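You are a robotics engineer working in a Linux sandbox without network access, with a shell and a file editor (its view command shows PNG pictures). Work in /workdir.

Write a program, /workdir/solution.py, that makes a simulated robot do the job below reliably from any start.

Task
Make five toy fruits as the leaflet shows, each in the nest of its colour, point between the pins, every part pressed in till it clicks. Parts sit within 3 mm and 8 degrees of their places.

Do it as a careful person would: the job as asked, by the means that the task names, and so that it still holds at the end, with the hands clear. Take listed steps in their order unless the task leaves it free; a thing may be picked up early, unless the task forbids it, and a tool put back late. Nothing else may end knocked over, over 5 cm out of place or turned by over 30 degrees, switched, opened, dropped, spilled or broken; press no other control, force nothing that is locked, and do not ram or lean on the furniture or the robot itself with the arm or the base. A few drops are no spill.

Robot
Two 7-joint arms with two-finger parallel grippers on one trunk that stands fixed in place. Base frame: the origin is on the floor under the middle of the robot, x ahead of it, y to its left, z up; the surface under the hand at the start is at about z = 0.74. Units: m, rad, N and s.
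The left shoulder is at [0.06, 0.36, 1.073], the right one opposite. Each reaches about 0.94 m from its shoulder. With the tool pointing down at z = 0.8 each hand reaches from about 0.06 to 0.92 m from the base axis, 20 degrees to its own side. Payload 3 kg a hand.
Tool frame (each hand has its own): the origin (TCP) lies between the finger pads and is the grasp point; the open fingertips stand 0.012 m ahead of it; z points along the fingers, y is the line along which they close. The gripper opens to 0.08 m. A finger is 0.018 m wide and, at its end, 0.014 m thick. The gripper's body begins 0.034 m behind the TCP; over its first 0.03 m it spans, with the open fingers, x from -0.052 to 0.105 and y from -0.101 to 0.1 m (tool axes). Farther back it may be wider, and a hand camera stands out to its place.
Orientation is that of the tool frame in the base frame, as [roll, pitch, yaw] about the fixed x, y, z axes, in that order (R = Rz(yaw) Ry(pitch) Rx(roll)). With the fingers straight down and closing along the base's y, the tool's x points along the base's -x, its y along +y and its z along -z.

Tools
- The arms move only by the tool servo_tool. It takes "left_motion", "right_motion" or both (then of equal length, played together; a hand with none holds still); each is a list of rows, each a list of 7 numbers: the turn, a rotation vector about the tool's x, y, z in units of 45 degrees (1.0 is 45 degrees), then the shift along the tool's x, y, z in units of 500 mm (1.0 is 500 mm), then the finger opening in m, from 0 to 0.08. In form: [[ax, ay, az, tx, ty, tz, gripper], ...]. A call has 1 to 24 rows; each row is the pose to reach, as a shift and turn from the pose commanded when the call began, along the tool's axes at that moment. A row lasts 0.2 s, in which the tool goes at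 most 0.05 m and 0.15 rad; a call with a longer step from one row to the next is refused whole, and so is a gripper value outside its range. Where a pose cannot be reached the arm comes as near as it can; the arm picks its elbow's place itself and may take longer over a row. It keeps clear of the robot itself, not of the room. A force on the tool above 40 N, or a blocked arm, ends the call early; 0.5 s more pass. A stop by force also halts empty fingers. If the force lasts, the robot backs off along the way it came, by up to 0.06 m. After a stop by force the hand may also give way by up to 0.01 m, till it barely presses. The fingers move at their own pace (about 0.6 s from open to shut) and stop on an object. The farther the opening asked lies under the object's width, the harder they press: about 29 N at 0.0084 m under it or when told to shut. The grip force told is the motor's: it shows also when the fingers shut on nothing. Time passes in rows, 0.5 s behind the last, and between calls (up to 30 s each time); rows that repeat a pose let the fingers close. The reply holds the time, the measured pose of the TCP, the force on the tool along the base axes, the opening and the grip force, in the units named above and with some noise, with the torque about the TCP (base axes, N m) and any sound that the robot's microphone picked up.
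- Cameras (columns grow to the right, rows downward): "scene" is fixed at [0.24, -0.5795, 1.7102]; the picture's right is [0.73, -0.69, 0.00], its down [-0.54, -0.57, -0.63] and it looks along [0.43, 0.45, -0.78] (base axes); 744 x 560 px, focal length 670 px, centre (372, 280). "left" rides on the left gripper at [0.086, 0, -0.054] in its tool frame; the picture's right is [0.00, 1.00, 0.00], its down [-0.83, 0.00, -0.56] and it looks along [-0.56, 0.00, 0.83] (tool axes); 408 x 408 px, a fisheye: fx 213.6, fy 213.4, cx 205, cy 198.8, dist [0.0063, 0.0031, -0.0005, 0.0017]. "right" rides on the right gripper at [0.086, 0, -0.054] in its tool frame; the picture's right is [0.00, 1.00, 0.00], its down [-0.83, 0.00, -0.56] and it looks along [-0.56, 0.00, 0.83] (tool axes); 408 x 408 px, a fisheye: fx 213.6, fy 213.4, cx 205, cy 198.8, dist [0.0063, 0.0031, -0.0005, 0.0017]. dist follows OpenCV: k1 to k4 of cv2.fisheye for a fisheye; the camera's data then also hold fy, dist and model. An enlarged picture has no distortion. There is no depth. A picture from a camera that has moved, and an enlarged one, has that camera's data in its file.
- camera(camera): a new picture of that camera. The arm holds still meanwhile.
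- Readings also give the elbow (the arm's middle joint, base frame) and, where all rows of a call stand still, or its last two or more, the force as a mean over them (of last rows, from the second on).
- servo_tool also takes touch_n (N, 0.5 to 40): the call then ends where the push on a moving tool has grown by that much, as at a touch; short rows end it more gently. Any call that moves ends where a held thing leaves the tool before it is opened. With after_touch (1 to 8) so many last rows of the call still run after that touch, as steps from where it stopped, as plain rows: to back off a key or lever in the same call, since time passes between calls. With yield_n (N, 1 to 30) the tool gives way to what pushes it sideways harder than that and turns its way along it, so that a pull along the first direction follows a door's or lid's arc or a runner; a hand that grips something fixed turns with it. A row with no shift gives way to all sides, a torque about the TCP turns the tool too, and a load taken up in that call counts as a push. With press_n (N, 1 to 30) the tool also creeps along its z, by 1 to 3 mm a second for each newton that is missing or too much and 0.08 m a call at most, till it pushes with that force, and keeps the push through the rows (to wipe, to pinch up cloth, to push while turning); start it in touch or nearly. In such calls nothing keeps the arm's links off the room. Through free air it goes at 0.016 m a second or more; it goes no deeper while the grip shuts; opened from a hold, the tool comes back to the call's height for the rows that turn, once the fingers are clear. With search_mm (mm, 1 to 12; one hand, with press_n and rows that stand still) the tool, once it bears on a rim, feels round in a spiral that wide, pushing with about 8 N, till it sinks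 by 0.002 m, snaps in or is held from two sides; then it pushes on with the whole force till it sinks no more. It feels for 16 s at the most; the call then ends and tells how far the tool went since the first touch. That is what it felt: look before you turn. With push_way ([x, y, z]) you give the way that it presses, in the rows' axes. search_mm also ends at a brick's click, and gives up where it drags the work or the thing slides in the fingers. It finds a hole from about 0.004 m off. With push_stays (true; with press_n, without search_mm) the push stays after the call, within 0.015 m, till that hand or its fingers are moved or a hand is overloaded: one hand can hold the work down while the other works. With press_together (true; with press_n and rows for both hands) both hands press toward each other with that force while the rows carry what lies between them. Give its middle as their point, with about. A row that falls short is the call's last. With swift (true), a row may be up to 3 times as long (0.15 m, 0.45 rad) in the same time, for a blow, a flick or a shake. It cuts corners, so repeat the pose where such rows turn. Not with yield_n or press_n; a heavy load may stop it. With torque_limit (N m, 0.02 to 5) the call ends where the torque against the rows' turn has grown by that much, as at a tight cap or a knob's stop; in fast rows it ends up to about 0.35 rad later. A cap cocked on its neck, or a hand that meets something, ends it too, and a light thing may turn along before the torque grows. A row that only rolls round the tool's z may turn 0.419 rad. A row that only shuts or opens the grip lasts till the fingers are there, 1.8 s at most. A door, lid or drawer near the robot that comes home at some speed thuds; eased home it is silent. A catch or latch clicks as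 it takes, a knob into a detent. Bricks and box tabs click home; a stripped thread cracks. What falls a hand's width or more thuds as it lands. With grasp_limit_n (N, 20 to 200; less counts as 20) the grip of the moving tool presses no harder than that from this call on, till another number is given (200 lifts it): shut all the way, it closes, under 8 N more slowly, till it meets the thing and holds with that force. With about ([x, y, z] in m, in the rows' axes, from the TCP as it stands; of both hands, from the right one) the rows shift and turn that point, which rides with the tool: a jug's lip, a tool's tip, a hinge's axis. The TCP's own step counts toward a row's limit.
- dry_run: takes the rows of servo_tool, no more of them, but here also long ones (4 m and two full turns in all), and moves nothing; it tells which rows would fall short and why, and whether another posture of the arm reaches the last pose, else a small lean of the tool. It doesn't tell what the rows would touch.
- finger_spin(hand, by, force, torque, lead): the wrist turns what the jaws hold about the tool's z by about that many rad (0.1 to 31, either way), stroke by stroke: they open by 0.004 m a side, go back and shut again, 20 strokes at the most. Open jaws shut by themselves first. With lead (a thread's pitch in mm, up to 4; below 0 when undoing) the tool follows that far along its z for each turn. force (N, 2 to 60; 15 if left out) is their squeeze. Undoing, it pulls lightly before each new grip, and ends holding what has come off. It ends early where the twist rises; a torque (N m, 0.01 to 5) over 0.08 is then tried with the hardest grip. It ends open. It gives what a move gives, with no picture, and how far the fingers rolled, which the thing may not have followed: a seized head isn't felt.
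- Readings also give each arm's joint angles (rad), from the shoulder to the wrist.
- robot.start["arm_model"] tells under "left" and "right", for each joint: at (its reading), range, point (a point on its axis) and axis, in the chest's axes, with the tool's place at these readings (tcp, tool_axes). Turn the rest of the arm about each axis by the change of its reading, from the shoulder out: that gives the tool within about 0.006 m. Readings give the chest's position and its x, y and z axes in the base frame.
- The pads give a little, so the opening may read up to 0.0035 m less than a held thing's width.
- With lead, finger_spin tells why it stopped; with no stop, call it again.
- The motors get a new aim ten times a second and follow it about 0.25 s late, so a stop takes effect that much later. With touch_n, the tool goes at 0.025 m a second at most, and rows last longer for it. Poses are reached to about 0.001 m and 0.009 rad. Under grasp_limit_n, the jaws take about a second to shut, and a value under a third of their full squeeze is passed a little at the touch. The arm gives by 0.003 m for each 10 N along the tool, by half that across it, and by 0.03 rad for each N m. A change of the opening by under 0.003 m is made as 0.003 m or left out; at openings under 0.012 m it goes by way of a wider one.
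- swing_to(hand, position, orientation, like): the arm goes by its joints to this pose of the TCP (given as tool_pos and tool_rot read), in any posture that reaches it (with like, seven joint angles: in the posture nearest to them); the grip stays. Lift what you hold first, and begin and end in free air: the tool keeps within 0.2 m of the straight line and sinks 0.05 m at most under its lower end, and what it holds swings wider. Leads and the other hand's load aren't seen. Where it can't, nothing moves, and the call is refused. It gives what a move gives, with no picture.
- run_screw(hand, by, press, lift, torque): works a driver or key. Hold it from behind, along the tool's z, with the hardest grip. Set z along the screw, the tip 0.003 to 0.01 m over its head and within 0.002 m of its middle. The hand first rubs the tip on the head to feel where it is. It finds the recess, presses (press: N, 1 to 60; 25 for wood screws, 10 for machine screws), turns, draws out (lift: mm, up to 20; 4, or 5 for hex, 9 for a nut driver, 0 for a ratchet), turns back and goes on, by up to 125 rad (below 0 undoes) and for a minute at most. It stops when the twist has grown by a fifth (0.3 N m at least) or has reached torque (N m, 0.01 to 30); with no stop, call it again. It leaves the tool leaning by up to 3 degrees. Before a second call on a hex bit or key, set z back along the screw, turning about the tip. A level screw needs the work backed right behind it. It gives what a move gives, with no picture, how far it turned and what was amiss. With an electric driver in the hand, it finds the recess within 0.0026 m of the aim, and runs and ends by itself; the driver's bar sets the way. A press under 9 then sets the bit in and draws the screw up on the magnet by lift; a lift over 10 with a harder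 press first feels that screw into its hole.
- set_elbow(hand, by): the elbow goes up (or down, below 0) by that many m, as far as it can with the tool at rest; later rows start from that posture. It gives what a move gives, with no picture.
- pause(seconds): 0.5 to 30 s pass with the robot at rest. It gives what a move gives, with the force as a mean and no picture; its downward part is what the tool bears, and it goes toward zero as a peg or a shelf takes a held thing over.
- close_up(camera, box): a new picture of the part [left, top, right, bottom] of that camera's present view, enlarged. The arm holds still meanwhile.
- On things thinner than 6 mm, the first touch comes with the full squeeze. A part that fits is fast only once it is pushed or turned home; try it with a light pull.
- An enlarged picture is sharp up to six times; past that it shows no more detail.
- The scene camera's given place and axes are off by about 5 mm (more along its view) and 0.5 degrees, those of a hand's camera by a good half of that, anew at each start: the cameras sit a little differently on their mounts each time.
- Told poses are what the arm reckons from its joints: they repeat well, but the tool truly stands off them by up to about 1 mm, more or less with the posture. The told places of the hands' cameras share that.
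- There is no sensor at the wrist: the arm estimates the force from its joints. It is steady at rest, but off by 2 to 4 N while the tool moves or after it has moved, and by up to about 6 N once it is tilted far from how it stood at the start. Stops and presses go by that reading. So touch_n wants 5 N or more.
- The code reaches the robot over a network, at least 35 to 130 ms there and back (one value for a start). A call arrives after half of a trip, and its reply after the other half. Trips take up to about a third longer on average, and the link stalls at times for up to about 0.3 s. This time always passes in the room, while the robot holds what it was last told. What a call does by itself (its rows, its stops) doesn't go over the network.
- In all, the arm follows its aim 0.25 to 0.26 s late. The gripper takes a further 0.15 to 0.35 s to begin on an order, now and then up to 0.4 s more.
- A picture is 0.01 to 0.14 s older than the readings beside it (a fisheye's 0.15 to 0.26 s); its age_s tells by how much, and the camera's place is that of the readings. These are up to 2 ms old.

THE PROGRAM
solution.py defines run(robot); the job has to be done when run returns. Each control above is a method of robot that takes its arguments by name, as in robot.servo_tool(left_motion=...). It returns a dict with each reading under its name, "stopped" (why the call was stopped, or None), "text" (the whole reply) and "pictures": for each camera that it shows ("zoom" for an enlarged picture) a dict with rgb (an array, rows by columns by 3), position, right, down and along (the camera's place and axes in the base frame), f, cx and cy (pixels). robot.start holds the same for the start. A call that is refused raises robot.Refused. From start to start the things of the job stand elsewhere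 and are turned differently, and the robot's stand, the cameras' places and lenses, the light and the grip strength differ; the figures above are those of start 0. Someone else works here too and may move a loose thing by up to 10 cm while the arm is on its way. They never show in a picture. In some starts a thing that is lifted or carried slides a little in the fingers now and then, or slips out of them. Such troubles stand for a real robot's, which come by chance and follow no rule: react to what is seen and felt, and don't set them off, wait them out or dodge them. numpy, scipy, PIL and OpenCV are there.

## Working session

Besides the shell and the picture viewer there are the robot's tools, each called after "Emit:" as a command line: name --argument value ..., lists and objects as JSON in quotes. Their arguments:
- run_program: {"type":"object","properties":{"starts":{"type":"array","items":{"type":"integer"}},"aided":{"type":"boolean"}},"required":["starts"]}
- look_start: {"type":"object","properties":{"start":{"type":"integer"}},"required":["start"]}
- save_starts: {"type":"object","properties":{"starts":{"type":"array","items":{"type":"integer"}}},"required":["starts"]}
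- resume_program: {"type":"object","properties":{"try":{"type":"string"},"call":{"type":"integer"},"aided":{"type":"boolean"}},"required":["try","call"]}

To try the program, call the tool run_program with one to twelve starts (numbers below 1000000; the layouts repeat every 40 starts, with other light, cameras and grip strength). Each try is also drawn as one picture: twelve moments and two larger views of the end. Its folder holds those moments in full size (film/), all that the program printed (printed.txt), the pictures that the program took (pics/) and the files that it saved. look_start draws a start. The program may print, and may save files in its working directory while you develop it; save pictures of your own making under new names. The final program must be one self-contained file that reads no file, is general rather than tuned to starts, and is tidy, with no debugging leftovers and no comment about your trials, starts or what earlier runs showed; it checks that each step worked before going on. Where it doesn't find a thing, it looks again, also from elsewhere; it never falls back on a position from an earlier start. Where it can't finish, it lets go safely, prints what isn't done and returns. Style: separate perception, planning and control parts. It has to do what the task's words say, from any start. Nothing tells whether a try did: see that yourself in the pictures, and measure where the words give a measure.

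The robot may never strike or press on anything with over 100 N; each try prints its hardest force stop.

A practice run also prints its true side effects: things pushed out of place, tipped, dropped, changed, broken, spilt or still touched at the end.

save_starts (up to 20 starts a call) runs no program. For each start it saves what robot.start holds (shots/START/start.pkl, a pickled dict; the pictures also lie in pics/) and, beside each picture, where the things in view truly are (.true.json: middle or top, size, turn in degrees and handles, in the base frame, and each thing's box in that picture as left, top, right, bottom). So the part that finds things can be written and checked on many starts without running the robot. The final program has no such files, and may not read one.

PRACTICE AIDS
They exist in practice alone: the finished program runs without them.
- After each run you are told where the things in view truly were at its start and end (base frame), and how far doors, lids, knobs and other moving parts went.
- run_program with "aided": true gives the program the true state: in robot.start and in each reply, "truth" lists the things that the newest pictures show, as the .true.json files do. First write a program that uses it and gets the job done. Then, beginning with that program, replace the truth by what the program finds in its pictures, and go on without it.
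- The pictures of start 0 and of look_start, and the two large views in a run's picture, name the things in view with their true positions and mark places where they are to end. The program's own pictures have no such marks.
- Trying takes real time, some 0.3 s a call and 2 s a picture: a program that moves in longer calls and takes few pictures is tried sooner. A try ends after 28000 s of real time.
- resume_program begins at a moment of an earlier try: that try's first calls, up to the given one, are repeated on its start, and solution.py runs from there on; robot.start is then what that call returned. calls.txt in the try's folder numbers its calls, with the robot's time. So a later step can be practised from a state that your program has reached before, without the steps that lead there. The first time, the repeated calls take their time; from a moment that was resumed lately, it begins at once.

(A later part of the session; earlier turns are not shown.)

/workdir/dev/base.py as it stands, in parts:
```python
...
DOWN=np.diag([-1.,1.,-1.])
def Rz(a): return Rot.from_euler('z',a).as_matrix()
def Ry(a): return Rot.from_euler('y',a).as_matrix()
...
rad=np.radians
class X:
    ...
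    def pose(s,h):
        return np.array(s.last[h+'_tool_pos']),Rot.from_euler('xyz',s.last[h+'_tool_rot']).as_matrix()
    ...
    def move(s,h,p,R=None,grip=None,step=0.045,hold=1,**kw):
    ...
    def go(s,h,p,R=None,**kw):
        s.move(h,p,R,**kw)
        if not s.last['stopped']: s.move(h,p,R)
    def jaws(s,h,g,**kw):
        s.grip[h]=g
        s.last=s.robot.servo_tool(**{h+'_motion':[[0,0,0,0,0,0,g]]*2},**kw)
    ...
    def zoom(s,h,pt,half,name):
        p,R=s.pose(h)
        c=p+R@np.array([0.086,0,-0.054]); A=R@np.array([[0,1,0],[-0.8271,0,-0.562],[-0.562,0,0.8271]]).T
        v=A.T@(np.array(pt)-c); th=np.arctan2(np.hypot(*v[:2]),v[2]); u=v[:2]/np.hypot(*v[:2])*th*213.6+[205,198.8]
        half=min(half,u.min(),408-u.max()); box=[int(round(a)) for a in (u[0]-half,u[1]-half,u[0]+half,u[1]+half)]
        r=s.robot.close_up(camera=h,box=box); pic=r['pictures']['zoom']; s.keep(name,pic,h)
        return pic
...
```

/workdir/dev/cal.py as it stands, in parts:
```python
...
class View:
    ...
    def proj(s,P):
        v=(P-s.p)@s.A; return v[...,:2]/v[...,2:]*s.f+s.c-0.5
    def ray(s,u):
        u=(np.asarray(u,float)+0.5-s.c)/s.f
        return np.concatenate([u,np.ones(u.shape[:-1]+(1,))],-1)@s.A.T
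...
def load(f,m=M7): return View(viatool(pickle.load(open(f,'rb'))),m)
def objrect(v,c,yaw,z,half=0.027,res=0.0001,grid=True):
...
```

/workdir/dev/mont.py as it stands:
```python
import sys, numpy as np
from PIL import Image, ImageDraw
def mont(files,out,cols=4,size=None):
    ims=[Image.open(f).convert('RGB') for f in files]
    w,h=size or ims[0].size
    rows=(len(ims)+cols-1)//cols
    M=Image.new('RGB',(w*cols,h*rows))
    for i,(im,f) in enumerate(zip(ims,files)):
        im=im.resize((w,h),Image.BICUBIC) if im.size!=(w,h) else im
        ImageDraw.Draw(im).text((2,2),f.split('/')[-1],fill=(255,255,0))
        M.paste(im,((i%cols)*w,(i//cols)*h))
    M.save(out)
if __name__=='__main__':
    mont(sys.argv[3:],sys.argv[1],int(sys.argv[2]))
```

View /tmp/a.png

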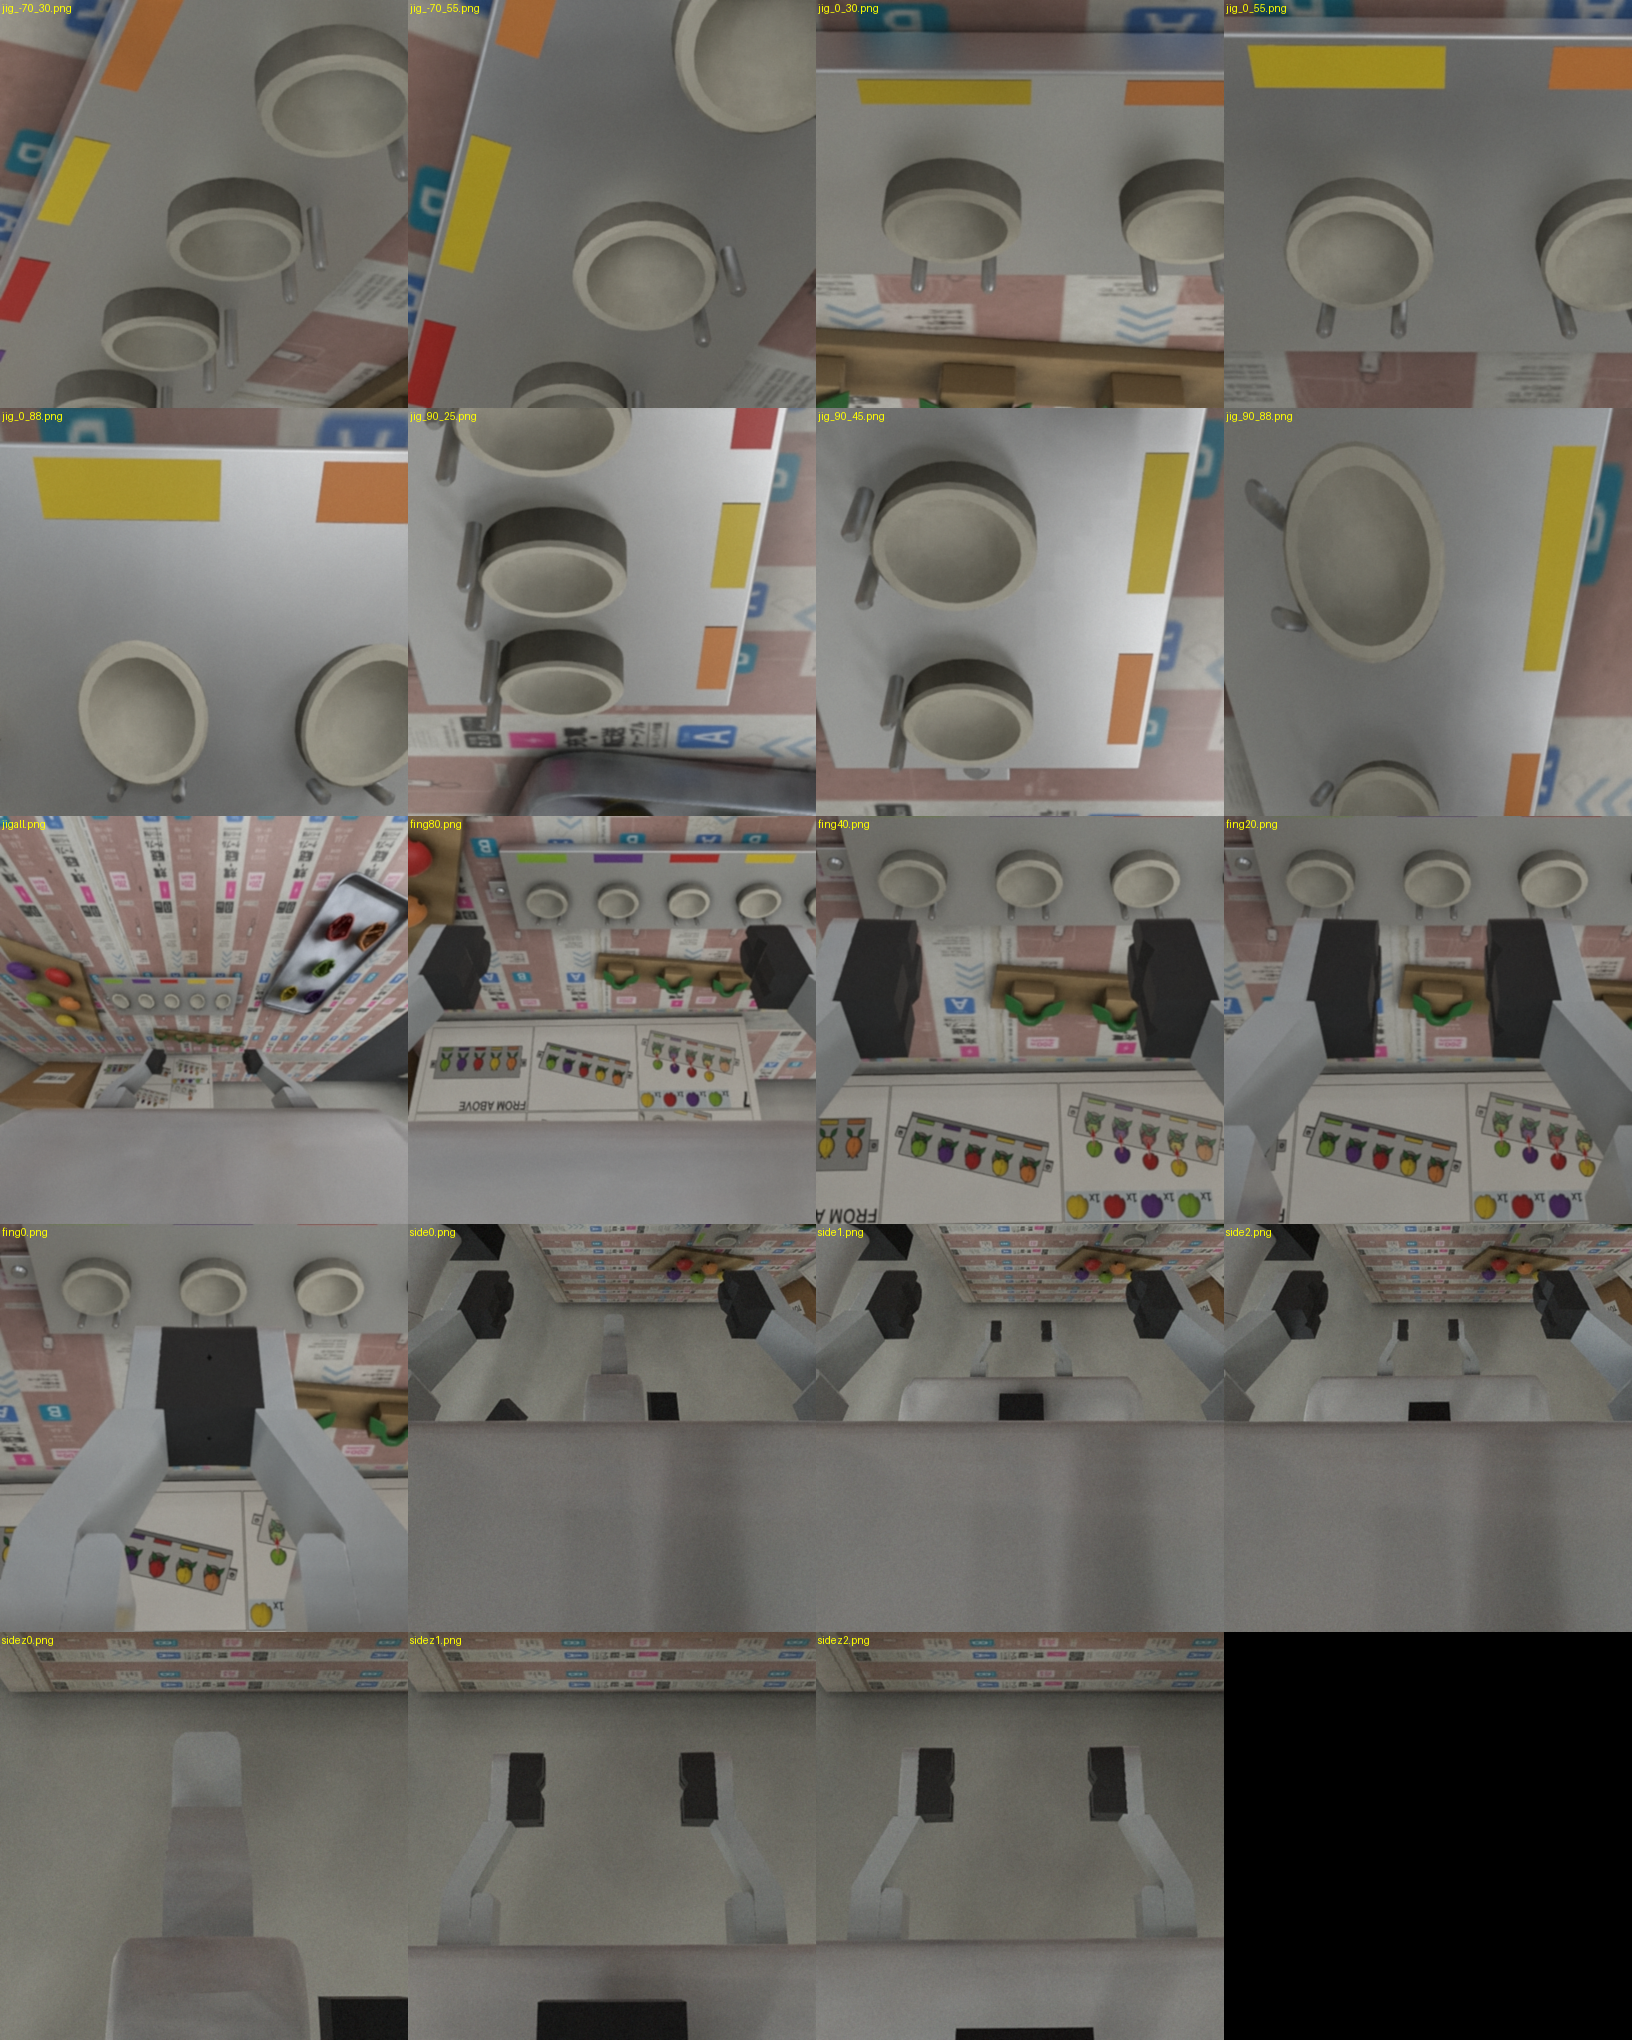

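```bash
cd /workdir && cat > /tmp/m.py <<'EOF'
import sys; sys.path.insert(0,'dev')
from fit import *
d='runs/007_start7/'
V={n:load(d+f'jig_{n}.pkl') for n in ['-70_30','-70_55','0_30','0_55','0_88','90_25','90_45','90_88']}
def tri(obs):
    A=0;b=0
    for n,u in obs.items():
        v=V[n]; r=v.ray(np.array(u,float)); r/=np.linalg.norm(r); M=np.eye(3)-np.outer(r,r); A=A+M; b=b+M@v.p
    X=np.linalg.solve(A,b); return X,[np.round(V[n].proj(X)-u,1).tolist() for n,u in obs.items()]
# label corners (yellow)
print(tri({'-70_30':(110,143),'-70_55':(103,147),'0_30':(214,104),'0_55':(220,88),'0_88':(220,113),'90_25':(303,179),'90_45':(312,185),'90_88':(299,263)}))
print(tri({'-70_30':(71,225),'-70_55':(66,272),'0_30':(46,104),'0_55':(31,87),'0_88':(44,110),'90_25':(315,95),'90_45':(330,45),'90_88':(329,38)}))
print(tri({'-70_30':(39,219),'-70_55':(32,265),'0_30':(42,79),'0_55':(24,45),'0_88':(33,50),'90_25':(352,95),'90_45':(373,45),'90_88':(372,39)}))
# pin tops
print(tri({'-70_30':(320,268),'-70_55':(330,290),'0_30':(173,288),'0_55':(175,333),'0_88':(178,388),'90_25':(66,216),'90_45':(48,194),'90_88':(57,209)}))
print(tri({'-70_30':(291,299),'-70_55':(295,342),'0_30':(102,288),'0_55':(100,333),'0_88':(114,388),'90_25':(57,177),'90_45':(36,128),'90_88':(29,81)}))
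# ring
a=np.linspace(0,2*np.pi,90,endpoint=False)
x=np.array([0.6195,-0.171,0.76,0.0175,0.0145])
ims=[objrect(V[n],x[:2],0,0.76,0.055,0.0002) for n in ['0_88','0_55','90_45']]
cv2.imwrite('/tmp/a.png',np.hstack(ims)[...,::-1])
EOF
python3 /tmp/m.py
```

```text
(array([ 0.584 , -0.1522,  0.7519]), [[-1.3, 0.9], [-0.8, -0.4], [-0.9, 0.9], [0.3, -1.3], [1.1, -0.3], [-2.5, -1.4], [-1.5, 0.1], [1.3, 0.3]])
(array([ 0.5843, -0.1922,  0.752 ]), [[-2.4, -0.2], [-1.4, 0.3], [-2.3, 0.9], [0.6, -0.3], [1.5, 1.3], [-3.4, -0.7], [-1.6, 0.7], [1.3, 1.4]])
(array([ 0.5754, -0.1922,  0.752 ]), [[-2.6, -0.2], [-1.3, -1.6], [-2.9, 2.1], [-0.1, 0.3], [1.8, 0.9], [-2.8, -0.7], [-1.7, 0.4], [0.7, 0.2]])
(array([ 0.6437, -0.1626,  0.766 ]), [[-1.3, -2.1], [-0.7, 0.6], [-2.0, 1.4], [-0.4, -1.4], [1.0, 0.9], [-1.9, -0.3], [0.1, 2.2], [0.7, 1.2]])
(array([ 0.644 , -0.1814,  0.766 ]), [[-1.6, 0.0], [0.1, -0.0], [-2.1, 1.4], [-0.1, -1.2], [0.6, 0.9], [-0.9, 0.2], [-2.0, 0.2], [3.6, 5.5]])
```

View /tmp/a.png

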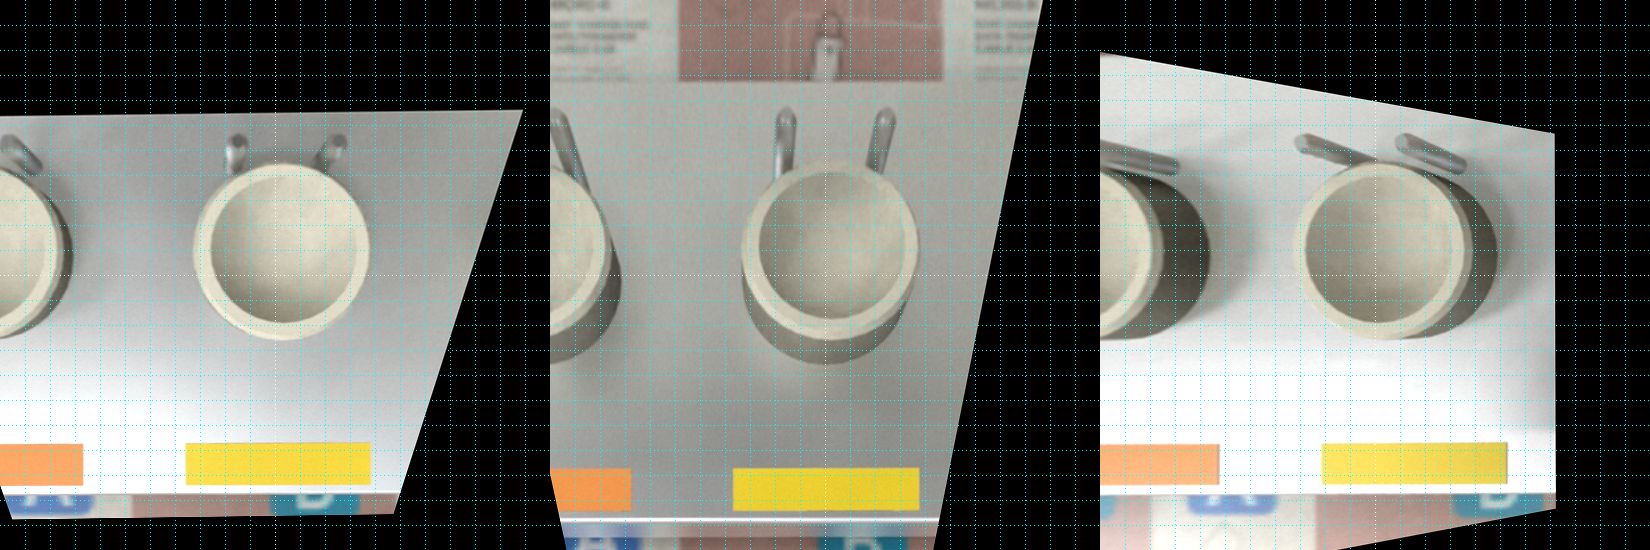

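```bash
cd /workdir && cat >> dev/base.py <<'EOF'
def rel(x,h,d,n=1,hold=1,**kw):
    p0,R0=x.pose(h); d=R0.T@np.array(d,float)
    rows=[[0,0,0]+[float(v) for v in d*k/n/0.5]+[x.grip[h]] for k in range(1,n+1)]; rows+=[rows[-1]]*hold
    x.last=x.robot.servo_tool(**{h+'_motion':rows},**kw)
def brief(x,h,tag=''):
    r=x.last
    extra=[l for l in r['text'].split('\n') if not l.startswith(('left','right','chest','time_s'))]
    print(tag,r['time_s'],r[h+'_tool_pos'],'F',r[h+'_wrist_force'],'T',r[h+'_torque'],'o',r[h+'_opening'],r[h+'_grip_force'],r['stopped'] or '',extra or '')
def truth(x,key):
    r=x.robot.camera(camera='scene'); r2=x.robot.camera(camera='right')
    seen=set()
    for t in (r.get('truth') or [])+(r2.get('truth') or []):
        if key(t) and str(t) not in seen: seen.add(str(t)); print('   TRUTH',{k:v for k,v in t.items() if k!='size'})
def dirv(a): return np.array([np.cos(rad(a)),np.sin(rad(a)),0])
def inhand(x,h,name,half=52):
    p,R=x.pose(h); x.zoom(h,p+R@[0,0,0.008],half,name)
EOF
cat > dev/e4.py <<'EOF'
def run(robot):
    x=X(robot); h='right'; x.scene=robot.start['pictures']['scene']
    N=np.array([0.6243,-0.110,0.770])
    a=11; c=np.array([0.506,0.132,0.760])-0.0035*dirv(a); R=Rz(rad(a))@DOWN
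    x.go(h,c+[0,0,0.06],R,grip=0.05); x.go(h,c+[0,0,0.006],R); inhand(x,h,'a0')
    x.jaws(h,0.0); brief(x,h,'grip'); inhand(x,h,'a1')
    x.move(h,c+[0,0,0.05],R); brief(x,h,'lift'); inhand(x,h,'a2')
    x.go(h,N+[0,0,0.04],DOWN); inhand(x,h,'a3')
    x.go(h,N+[0,0,0.010],DOWN); brief(x,h,'above'); inhand(x,h,'a4')
    f0=x.last[h+'_wrist_force'][2]
    for i in range(14):
        rel(x,h,[0,0,-0.001]); brief(x,h,i)
        if abs(x.last[h+'_wrist_force'][2]-f0)>26: break
    inhand(x,h,'a5'); truth(x,lambda t:t['name']=='orange back shell')
    x.jaws(h,0.046); brief(x,h,'open'); x.go(h,N+[0,0,0.04],DOWN); x.zoom(h,N,45,'a6'); truth(x,lambda t:t['name']=='orange back shell')
EOF
cat dev/base.py dev/e4.py > solution.py
```

```text
(no output)
```

Emit:
run_program --starts '[7]' --aided true

```text
start 7: the program ran to its end; ended at 33 s after 38 calls; force stops 0; side effects: none; picture: runs/008_start7/film.png
truly, at the start (base frame, m): orange back shell middle [0.506, 0.132, 0.752], turned -79.0 degrees; dark leaf sprig middle [0.779, -0.048, 0.758], turned -93.0 degrees; orange face shell middle [0.632, -0.484, 0.768], turned -130.0 degrees; yellow back shell middle [0.607, 0.039, 0.752], turned -119.0 degrees; dark leaf sprig middle [0.771, -0.108, 0.758], turned -104.0 degrees; yellow face shell middle [0.683, -0.531, 0.768], turned -75.0 degrees; red back shell middle [0.496, 0.072, 0.752], turned -34.0 degrees; dark leaf sprig middle [0.763, -0.171, 0.758], turned -95.0 degrees; red face shell middle [0.573, -0.459, 0.768], turned -100.0 degrees; purple back shell middle [0.611, 0.104, 0.752], turned 56.0 degrees; dark leaf sprig middle [0.755, -0.233, 0.758], turned -89.0 degrees; purple face shell middle [0.561, -0.526, 0.768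], turned -160.0 degrees; green back shell middle [0.554, 0.083, 0.752], turned -164.0 degrees; dark leaf sprig middle [0.747, -0.293, 0.758], turned -100.0 degrees; green face shell middle [0.622, -0.546, 0.768], turned -95.0 degrees; sprig rest middle [0.763, -0.17, 0.748], turned -97.0 degrees
truly, at the end (base frame, m): orange back shell middle [0.628, -0.11, 0.762], turned -89.0 degrees; dark leaf sprig middle [0.779, -0.048, 0.758], turned -93.0 degrees; orange face shell middle [0.632, -0.484, 0.768], turned -130.0 degrees; yellow back shell middle [0.607, 0.039, 0.752], turned -119.0 degrees; dark leaf sprig middle [0.771, -0.108, 0.758], turned -104.0 degrees; yellow face shell middle [0.683, -0.531, 0.768], turned -75.0 degrees; red back shell middle [0.496, 0.072, 0.752], turned -34.0 degrees; dark leaf sprig middle [0.763, -0.171, 0.758], turned -95.0 degrees; red face shell middle [0.573, -0.459, 0.768], turned -100.0 degrees; purple back shell middle [0.611, 0.104, 0.752], turned 56.0 degrees; dark leaf sprig middle [0.755, -0.233, 0.758], turned -89.0 degrees; purple face shell middle [0.561, -0.526, 0.768], turned -160.0 degrees; green back shell middle [0.554, 0.083, 0.752], turned -164.0 degrees; dark leaf sprig middle [0.747, -0.293, 0.758], turned -100.0 degrees; green face shell middle [0.622, -0.546, 0.768], turned -95.0 degrees; sprig rest middle [0.763, -0.17, 0.748], turned -97.0 degrees
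grip 7.8 [0.503, 0.1313, 0.7665] F [0.7, -1.9, 0.9] T [0.46, 0.06, 0.08] o 0.0331 20.9  
lift 8.9 [0.503, 0.1317, 0.8099] F [-0.6, 1.6, 0.4] T [-0.15, -0.16, 0.16] o 0.0331 21.5  
above 14.7 [0.6245, -0.1104, 0.7799] F [-0.3, 1.0, 1.3] T [0.1, -0.16, 0.04] o 0.0331 20.6  
0 15.8 [0.6245, -0.1103, 0.7792] F [0.0, 1.3, 1.3] T [0.06, -0.18, 0.03] o 0.0331 21.3  
1 16.8 [0.6245, -0.1104, 0.778] F [0.1, 1.0, 1.3] T [0.08, -0.21, -0.01] o 0.0331 21.9  
2 17.7 [0.6247, -0.1106, 0.7772] F [0.1, 1.0, 1.1] T [0.15, -0.14, 0.01] o 0.0331 20.7  
3 18.7 [0.6248, -0.1105, 0.7767] F [0.0, 0.9, 2.7] T [0.13, -0.19, -0.03] o 0.0331 21.3  
4 19.6 [0.6249, -0.1102, 0.7766] F [-0.4, 0.5, 5.7] T [0.15, -0.18, -0.03] o 0.0331 20.9  
5 20.6 [0.625, -0.1101, 0.7766] F [0.0, 0.8, 5.6] T [0.15, -0.17, -0.03] o 0.0331 20.8  
6 21.6 [0.6249, -0.1097, 0.7765] F [0.2, -0.1, 7.8] T [0.12, -0.17, -0.08] o 0.0331 21.0  
7 22.6 [0.6249, -0.1103, 0.7756] F [-0.5, 0.7, 8.1] T [0.06, -0.17, -0.16] o 0.0331 21.2  ['heard: snap']
8 23.6 [0.6249, -0.1103, 0.7755] F [-0.1, -1.0, 9.6] T [0.09, -0.14, -0.15] o 0.0331 20.7  
9 24.5 [0.6249, -0.1103, 0.7755] F [-0.9, -1.5, 11.7] T [0.08, -0.16, -0.08] o 0.0331 21.3  
10 25.5 [0.6249, -0.1103, 0.7753] F [-1.6, -1.7, 13.4] T [0.05, -0.16, -0.12] o 0.0331 21.2  
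11 26.5 [0.625, -0.1102, 0.7747] F [-1.9, -2.3, 15.1] T [0.11, -0.13, -0.14] o 0.0331 21.4  
12 27.4 [0.6251, -0.1102, 0.7742] F [-2.6, -2.6, 16.2] T [0.12, -0.12, -0.16] o 0.0331 21.0  
13 28.4 [0.6254, -0.1101, 0.7734] F [-2.4, -2.4, 16.7] T [0.06, -0.06, -0.22] o 0.0331 21.4  
   TRUTH {'name': 'orange back shell', 'centre': [0.628, -0.11, 0.762], 'yaw': -89.0, 'tilt': 0, 'foot_top_z': [0.754, 0.771]}
open 30.4 [0.6254, -0.1102, 0.7733] F [0.6, 1.1, 1.8] T [0.1, -0.09, -0.23] o 0.046 0.0  
   TRUTH {'name': 'orange back shell', 'centre': [0.628, -0.11, 0.762], 'yaw': -89.0, 'tilt': 0, 'foot_top_z': [0.754, 0.771]}
```

```bash
cd /workdir && python3 dev/mont.py /tmp/a.png 4 runs/008_start7/a?.png
```

```text
(no output)
```

View /tmp/a.png

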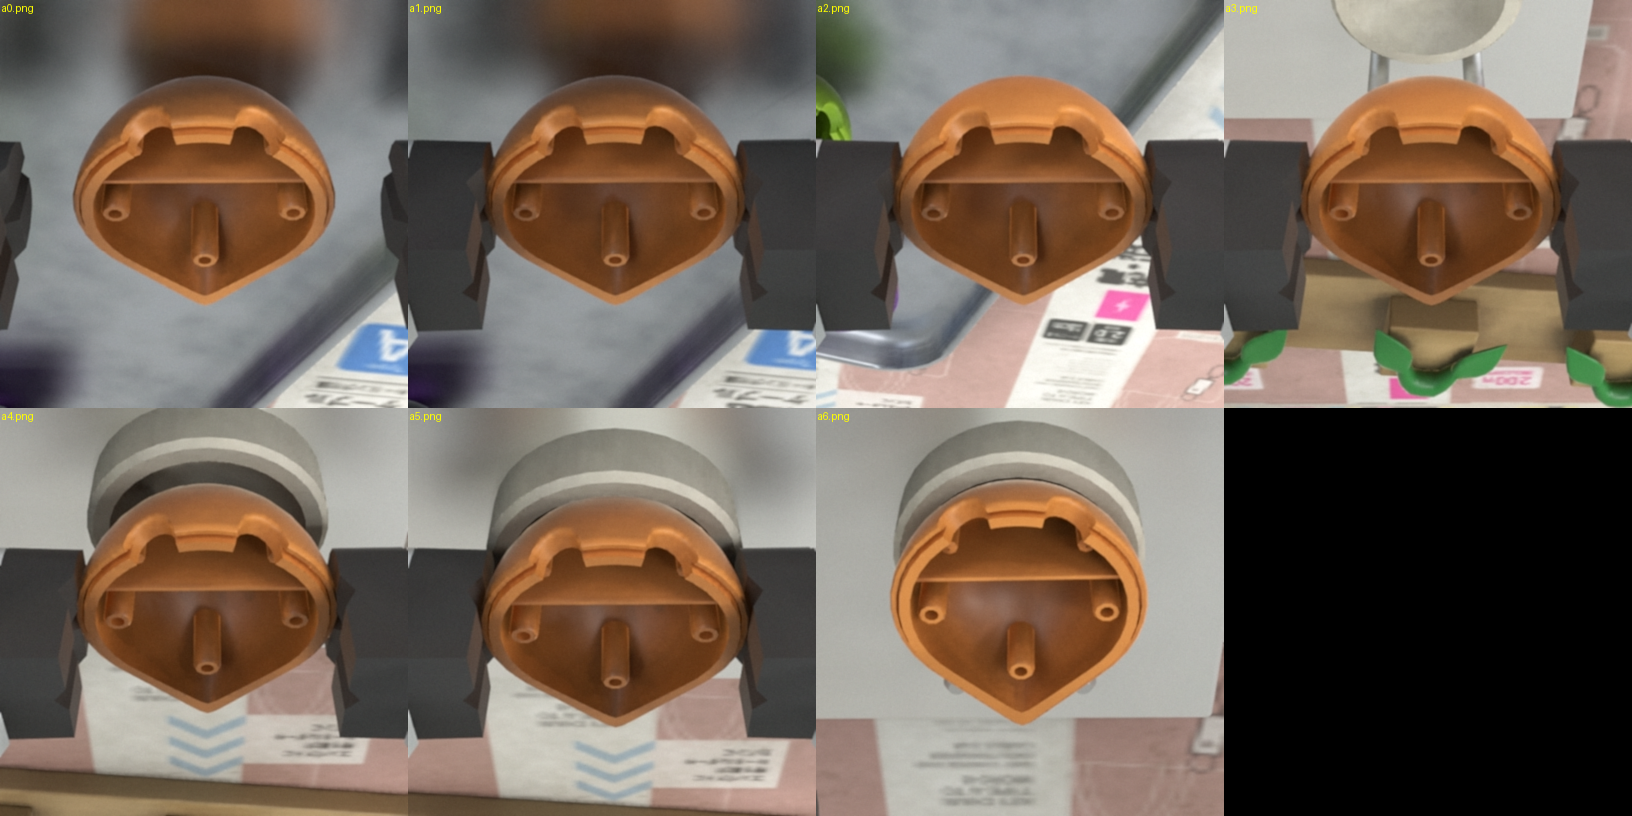

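```bash
cd /workdir && tail -5 runs/008_start7/calls.txt; cat > dev/e5.py <<'EOF'
def run(robot):
    x=X(robot); h='right'
    x.last=robot.pause(seconds=0.5); x.grip[h]=0.046
    N=np.array([0.6243,-0.110,0.770])
    a=-3; Ro=Rz(rad(a))@Ry(rad(-6)); c=np.array([0.779,-0.048,0.758])+0.0006*dirv(a); R=Ro@DOWN
    g=np.array([-0.010,0,0.0075])
    x.go(h,c+Ro@g+[0,0,0.055],R,grip=0.047); x.go(h,c+Ro@g,R); inhand(x,h,'a0',60)
    x.jaws(h,0.0); brief(x,h,'grip'); inhand(x,h,'a1',60)
    x.move(h,c+Ro@g+[0,0,0.055],R); brief(x,h,'lift'); inhand(x,h,'a2',60)
    T=N+[-0.0196,0,0]+g
    x.go(h,T+[0,0,0.04],DOWN); inhand(x,h,'a3',60)
    x.go(h,T+[0,0,0.005],DOWN); brief(x,h,'above'); inhand(x,h,'a4',60)
    f0=x.last[h+'_wrist_force'][2]
    for i in range(10):
        rel(x,h,[0,0,-0.001]); brief(x,h,i)
        if i in (4,6): inhand(x,h,'a4%d'%i,60)
        if abs(x.last[h+'_wrist_force'][2]-f0)>16: break
    key=lambda t:'sprig' in t['name'] and t['centre'][0]<0.7
    inhand(x,h,'a5',60); truth(x,key)
    x.jaws(h,0.05); brief(x,h,'open'); x.go(h,N+[0,0,0.04],DOWN); x.zoom(h,N+[-0.008,0,0],60,'a6'); truth(x,key)
EOF
cat dev/base.py dev/e5.py > solution.py
```

```text
34 31.4 s servo_tool
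35 32.4 s servo_tool
36 32.4 s close_up
37 32.6 s camera
38 32.6 s camera
```

Emit:
resume_program --try "008_start7" --call 35 --aided true

```text
start 7: the program ran to its end; ended at 61 s after 37 calls; force stops 0; side effects: none; picture: runs/009_start7/film.png
truly, at the start (base frame, m): orange back shell middle [0.506, 0.132, 0.752], turned -79.0 degrees; dark leaf sprig middle [0.779, -0.048, 0.758], turned -93.0 degrees; orange face shell middle [0.632, -0.484, 0.768], turned -130.0 degrees; yellow back shell middle [0.607, 0.039, 0.752], turned -119.0 degrees; dark leaf sprig middle [0.771, -0.108, 0.758], turned -104.0 degrees; yellow face shell middle [0.683, -0.531, 0.768], turned -75.0 degrees; red back shell middle [0.496, 0.072, 0.752], turned -34.0 degrees; dark leaf sprig middle [0.763, -0.171, 0.758], turned -95.0 degrees; red face shell middle [0.573, -0.459, 0.768], turned -100.0 degrees; purple back shell middle [0.611, 0.104, 0.752], turned 56.0 degrees; dark leaf sprig middle [0.755, -0.233, 0.758], turned -89.0 degrees; purple face shell middle [0.561, -0.526, 0.768], turned -160.0 degrees; green back shell middle [0.554, 0.083, 0.752], turned -164.0 degrees; dark leaf sprig middle [0.747, -0.293, 0.758], turned -100.0 degrees; green face shell middle [0.622, -0.546, 0.768], turned -95.0 degrees; sprig rest middle [0.763, -0.17, 0.748], turned -97.0 degrees
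truly, at the end (base frame, m): orange back shell middle [0.628, -0.11, 0.762], turned -89.0 degrees; dark leaf sprig middle [0.605, -0.11, 0.772], turned -91.0 degrees; orange face shell middle [0.632, -0.484, 0.768], turned -130.0 degrees; yellow back shell middle [0.607, 0.039, 0.752], turned -119.0 degrees; dark leaf sprig middle [0.771, -0.108, 0.758], turned -104.0 degrees; yellow face shell middle [0.683, -0.531, 0.768], turned -75.0 degrees; red back shell middle [0.496, 0.072, 0.752], turned -34.0 degrees; dark leaf sprig middle [0.763, -0.171, 0.758], turned -95.0 degrees; red face shell middle [0.573, -0.459, 0.768], turned -100.0 degrees; purple back shell middle [0.611, 0.104, 0.752], turned 56.0 degrees; dark leaf sprig middle [0.755, -0.233, 0.758], turned -89.0 degrees; purple face shell middle [0.561, -0.526, 0.768], turned -160.0 degrees; green back shell middle [0.554, 0.083, 0.752], turned -164.0 degrees; dark leaf sprig middle [0.747, -0.293, 0.758], turned -100.0 degrees; green face shell middle [0.622, -0.546, 0.768], turned -95.0 degrees; sprig rest middle [0.763, -0.17, 0.748], turned -97.0 degrees
grip 40.1 [0.7691, -0.0476, 0.7642] F [1.5, 0.1, 0.1] T [0.05, 0.06, 0.28] o 0.0388 20.8  
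lift 41.4 [0.7689, -0.0468, 0.8197] F [1.5, 0.8, 0.4] T [0.04, 0.02, 0.01] o 0.0388 20.8  
above 46.4 [0.5951, -0.1096, 0.7825] F [0.2, 0.6, 2.0] T [0.15, -0.23, 0.07] o 0.0388 21.1  
0 47.5 [0.5951, -0.1098, 0.7815] F [0.0, -0.1, 2.3] T [0.16, -0.2, 0.04] o 0.0388 21.3  
1 48.5 [0.5951, -0.1097, 0.7804] F [-0.4, 0.2, 1.9] T [0.14, -0.25, 0.14] o 0.0388 21.3  
2 49.5 [0.5951, -0.1096, 0.7793] F [-0.3, 0.1, 1.8] T [0.12, -0.21, 0.15] o 0.0388 21.4  
3 50.4 [0.5949, -0.1096, 0.7788] F [-0.3, -0.1, 2.7] T [0.21, -0.25, 0.16] o 0.0388 21.2  
4 51.4 [0.595, -0.1096, 0.7786] F [-0.4, -0.2, 4.5] T [0.21, -0.25, 0.15] o 0.0388 20.5  
5 52.5 [0.5952, -0.1096, 0.7778] F [0.0, 0.3, 5.5] T [0.14, -0.26, 0.1] o 0.0388 20.9  
6 53.5 [0.5956, -0.1095, 0.7771] F [0.3, -0.1, 6.4] T [0.17, -0.2, 0.11] o 0.0388 20.7  
7 54.6 [0.5956, -0.1098, 0.7764] F [0.4, 0.0, 6.3] T [0.11, -0.2, 0.11] o 0.0388 20.8  
8 55.5 [0.5955, -0.1097, 0.7759] F [1.7, -0.4, 6.6] T [0.06, -0.21, 0.11] o 0.0388 21.0  
9 56.5 [0.5962, -0.1098, 0.7748] F [1.2, -0.1, 6.9] T [0.05, -0.17, 0.03] o 0.0388 21.2  
   TRUTH {'name': 'dark leaf sprig', 'centre': [0.605, -0.11, 0.77], 'yaw': -91.0, 'tilt': 11, 'foot_top_z': [0.765, 0.776]}
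   TRUTH {'name': 'dark leaf sprig', 'centre': [0.605, -0.11, 0.77], 'yaw': -91.0, 'tilt': 11, 'foot_top_z': [0.764, 0.776]}
open 59.1 [0.5962, -0.11, 0.7752] F [1.1, 0.9, 1.8] T [-0.26, -0.1, 0.05] o 0.0498 0.1  
   TRUTH {'name': 'dark leaf sprig', 'centre': [0.605, -0.11, 0.772], 'yaw': -91.0, 'tilt': 0, 'foot_top_z': [0.769, 0.775]}
```

```bash
cd /workdir && python3 dev/mont.py /tmp/a.png 3 runs/009_start7/a*.png; tail -5 runs/009_start7/calls.txt
```

```text
68 60.0 s servo_tool
69 61.0 s servo_tool
70 61.1 s close_up
71 61.2 s camera
72 61.3 s camera
```

View /tmp/a.png

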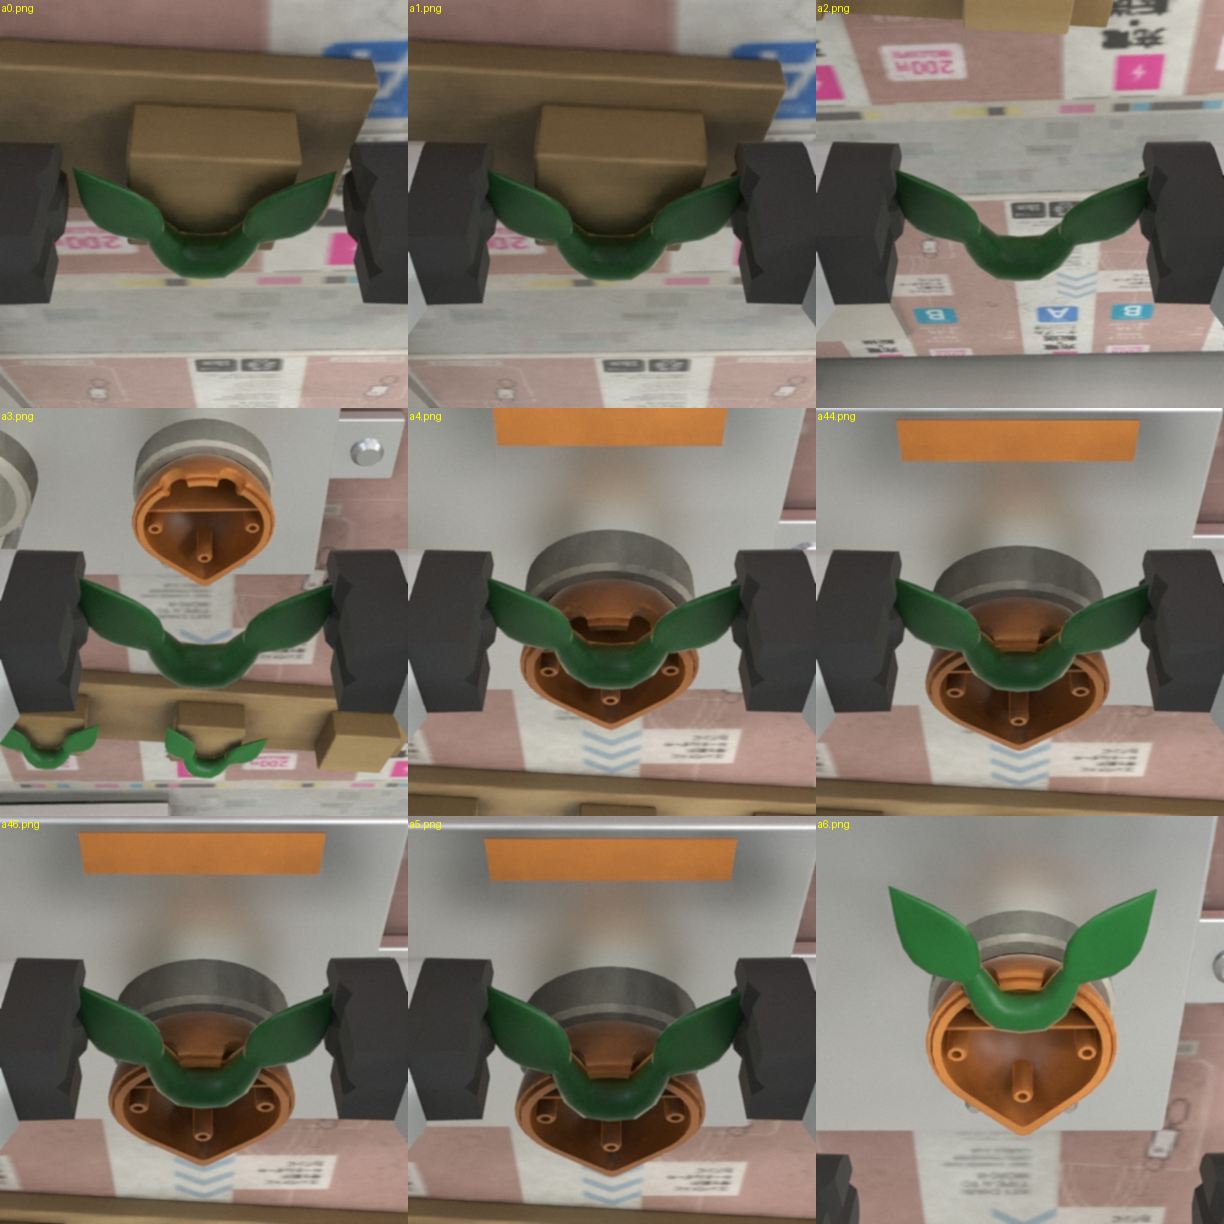

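```bash
cd /workdir && cat > dev/e6.py <<'EOF'
def steps(x,h,n,lim,d=0.001):
    f0=x.last[h+'_wrist_force'][2]
    for i in range(n):
        rel(x,h,[0,0,-d]); brief(x,h,i)
        if abs(x.last[h+'_wrist_force'][2]-f0)>lim: break
def run(robot):
    x=X(robot); h='right'
    x.last=robot.pause(seconds=0.5); x.grip[h]=0.046
    N=np.array([0.6243,-0.110,0.770])
    x.jaws(h,0.0)
    x.go(h,N+[-0.015,0,0.012+0.007],DOWN); brief(x,h,'above'); inhand(x,h,'a0',60)
    steps(x,h,12,22); inhand(x,h,'a1',60)
    key=lambda t:'sprig' in t['name'] and t['centre'][0]<0.7
    x.go(h,N+[0,0,0.045],DOWN);x.jaws(h,0.05); x.zoom(h,N+[-0.008,0,0],60,'a2'); truth(x,key)
    a=-40; c=np.array([0.632,-0.484,0.7593])-0.0037*dirv(a); R=Rz(rad(a))@DOWN
    g=np.array([0,0,0.011])
    x.go(h,c+[0,0,0.065],R,grip=0.05); x.go(h,c+g,R); inhand(x,h,'b0')
    x.jaws(h,0.0); brief(x,h,'grip'); inhand(x,h,'b1')
    x.move(h,c+[0,0,0.06],R); brief(x,h,'lift'); inhand(x,h,'b2')
    x.go(h,N+g+[0,0,0.035],DOWN); inhand(x,h,'b3')
    x.go(h,N+g+[0,0,0.005],DOWN); brief(x,h,'above'); inhand(x,h,'b4')
    steps(x,h,12,16)
    key=lambda t:t['name']=='orange face shell'
    inhand(x,h,'b5'); truth(x,key)
    x.jaws(h,0.046); brief(x,h,'open'); x.go(h,N+[0,0,0.05],DOWN); x.zoom(h,N,50,'b6'); truth(x,key)
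EOF
cat dev/base.py dev/e6.py > solution.py
```

```text
(no output)
```

Emit:
resume_program --try "009_start7" --call 69 --aided true

```text
start 7: the program ran to its end; ended at 112 s after 59 calls; force stops 0; side effects: none; picture: runs/010_start7/film.png
truly, at the start (base frame, m): orange back shell middle [0.506, 0.132, 0.752], turned -79.0 degrees; dark leaf sprig middle [0.779, -0.048, 0.758], turned -93.0 degrees; orange face shell middle [0.632, -0.484, 0.768], turned -130.0 degrees; yellow back shell middle [0.607, 0.039, 0.752], turned -119.0 degrees; dark leaf sprig middle [0.771, -0.108, 0.758], turned -104.0 degrees; yellow face shell middle [0.683, -0.531, 0.768], turned -75.0 degrees; red back shell middle [0.496, 0.072, 0.752], turned -34.0 degrees; dark leaf sprig middle [0.763, -0.171, 0.758], turned -95.0 degrees; red face shell middle [0.573, -0.459, 0.768], turned -100.0 degrees; purple back shell middle [0.611, 0.104, 0.752], turned 56.0 degrees; dark leaf sprig middle [0.755, -0.233, 0.758], turned -89.0 degrees; purple face shell middle [0.561, -0.526, 0.768], turned -160.0 degrees; green back shell middle [0.554, 0.083, 0.752], turned -164.0 degrees; dark leaf sprig middle [0.747, -0.293, 0.758], turned -100.0 degrees; green face shell middle [0.622, -0.546, 0.768], turned -95.0 degrees; sprig rest middle [0.763, -0.17, 0.748], turned -97.0 degrees
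truly, at the end (base frame, m): orange back shell middle [0.628, -0.11, 0.762], turned -89.0 degrees; dark leaf sprig middle [0.605, -0.11, 0.771], turned -90.0 degrees; orange face shell middle [0.628, -0.11, 0.78], turned -90.0 degrees; yellow back shell middle [0.607, 0.039, 0.752], turned -119.0 degrees; dark leaf sprig middle [0.771, -0.108, 0.758], turned -104.0 degrees; yellow face shell middle [0.683, -0.531, 0.768], turned -75.0 degrees; red back shell middle [0.496, 0.072, 0.752], turned -34.0 degrees; dark leaf sprig middle [0.763, -0.171, 0.758], turned -95.0 degrees; red face shell middle [0.573, -0.459, 0.768], turned -100.0 degrees; purple back shell middle [0.611, 0.104, 0.752], turned 56.0 degrees; dark leaf sprig middle [0.755, -0.233, 0.758], turned -89.0 degrees; purple face shell middle [0.561, -0.526, 0.768], turned -160.0 degrees; green back shell middle [0.554, 0.083, 0.752], turned -164.0 degrees; dark leaf sprig middle [0.747, -0.293, 0.758], turned -100.0 degrees; green face shell middle [0.622, -0.546, 0.768], turned -95.0 degrees; sprig rest middle [0.763, -0.17, 0.748], turned -97.0 degrees
.21, 0.06, 0.12] o 0.0 16.6  
4 70.7 [0.6091, -0.109, 0.7864] F [-1.1, -1.3, 7.2] T [0.2, 0.06, 0.11] o 0.0 16.4  
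5 71.7 [0.6091, -0.1092, 0.7863] F [-0.8, -0.6, 8.9] T [0.23, 0.05, 0.12] o 0.0 16.2  
6 72.7 [0.6087, -0.1093, 0.7854] F [-2.8, -2.3, 10.6] T [0.2, 0.02, 0.04] o 0.0 17.2  ['heard: snap']
7 73.6 [0.6088, -0.1092, 0.7854] F [-2.7, -2.2, 10.7] T [0.18, 0.01, 0.05] o 0.0 16.5  
8 74.6 [0.6089, -0.1092, 0.7853] F [-3.2, -2.6, 12.9] T [0.17, 0.0, 0.03] o 0.0 16.5  
9 75.5 [0.6089, -0.1092, 0.7853] F [-3.8, -2.9, 14.6] T [0.17, -0.01, 0.05] o 0.0 16.5  
10 76.5 [0.609, -0.1091, 0.7853] F [-4.9, -3.5, 16.8] T [0.16, 0.0, 0.04] o 0.0 16.8  
11 77.5 [0.609, -0.1092, 0.7852] F [-4.4, -2.1, 18.4] T [0.17, 0.0, 0.05] o 0.0 16.0  
   TRUTH {'name': 'dark leaf sprig', 'centre': [0.605, -0.11, 0.771], 'yaw': -90.0, 'tilt': 1, 'foot_top_z': [0.768, 0.774]}
grip 89.0 [0.6292, -0.4815, 0.7713] F [0.6, 2.3, 3.6] T [-0.15, 0.02, 0.07] o 0.0331 20.4  
lift 90.4 [0.6283, -0.4816, 0.8184] F [1.3, 1.3, 0.8] T [-0.03, 0.11, -0.02] o 0.0331 21.5  
above 96.3 [0.6246, -0.1098, 0.786] F [1.1, 0.8, 2.2] T [0.13, 0.02, 0.03] o 0.0331 20.9  
0 97.4 [0.6246, -0.1099, 0.7848] F [0.9, 1.6, 1.8] T [0.06, 0.07, 0.13] o 0.0331 21.0  
1 98.4 [0.6246, -0.1099, 0.7843] F [-0.1, 1.0, 2.3] T [0.11, -0.13, 0.18] o 0.0331 21.3  
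2 99.4 [0.6249, -0.1097, 0.7842] F [-0.8, 0.7, 5.4] T [0.1, -0.11, 0.19] o 0.0331 20.7  
3 100.3 [0.625, -0.1097, 0.7842] F [-0.5, 0.5, 5.5] T [0.11, -0.1, 0.18] o 0.0331 20.5  
4 101.3 [0.6249, -0.1096, 0.7841] F [-0.3, -0.2, 7.3] T [0.09, -0.08, 0.17] o 0.0331 20.9  
5 102.3 [0.6253, -0.1097, 0.784] F [-2.5, -0.5, 9.8] T [0.1, -0.11, 0.18] o 0.0331 21.0  
6 103.2 [0.6247, -0.1102, 0.783] F [-3.0, -2.3, 11.0] T [0.05, -0.07, 0.18] o 0.0331 20.9  ['heard: snap']
7 104.2 [0.6247, -0.1102, 0.783] F [-2.0, -1.7, 12.4] T [0.07, -0.09, 0.17] o 0.0331 21.0  
8 105.2 [0.6247, -0.1102, 0.783] F [-2.8, -2.0, 14.5] T [0.04, -0.07, 0.16] o 0.0331 21.0  
9 106.1 [0.6247, -0.1102, 0.783] F [-3.8, -2.4, 16.5] T [0.03, -0.06, 0.16] o 0.0331 21.4  
10 107.1 [0.6247, -0.1102, 0.783] F [-4.7, -2.7, 18.7] T [-0.01, -0.05, 0.16] o 0.0331 21.2  
   TRUTH {'name': 'orange face shell', 'centre': [0.628, -0.11, 0.78], 'yaw': -90.0, 'tilt': 0, 'foot_top_z': [0.771, 0.788]}
open 109.6 [0.6247, -0.1103, 0.783] F [-0.1, 0.8, 1.8] T [0.11, -0.1, 0.17] o 0.046 0.0  
   TRUTH {'name': 'orange face shell', 'centre': [0.628, -0.11, 0.78], 'yaw': -90.0, 'tilt': 0, 'foot_top_z': [0.771, 0.788]}
```

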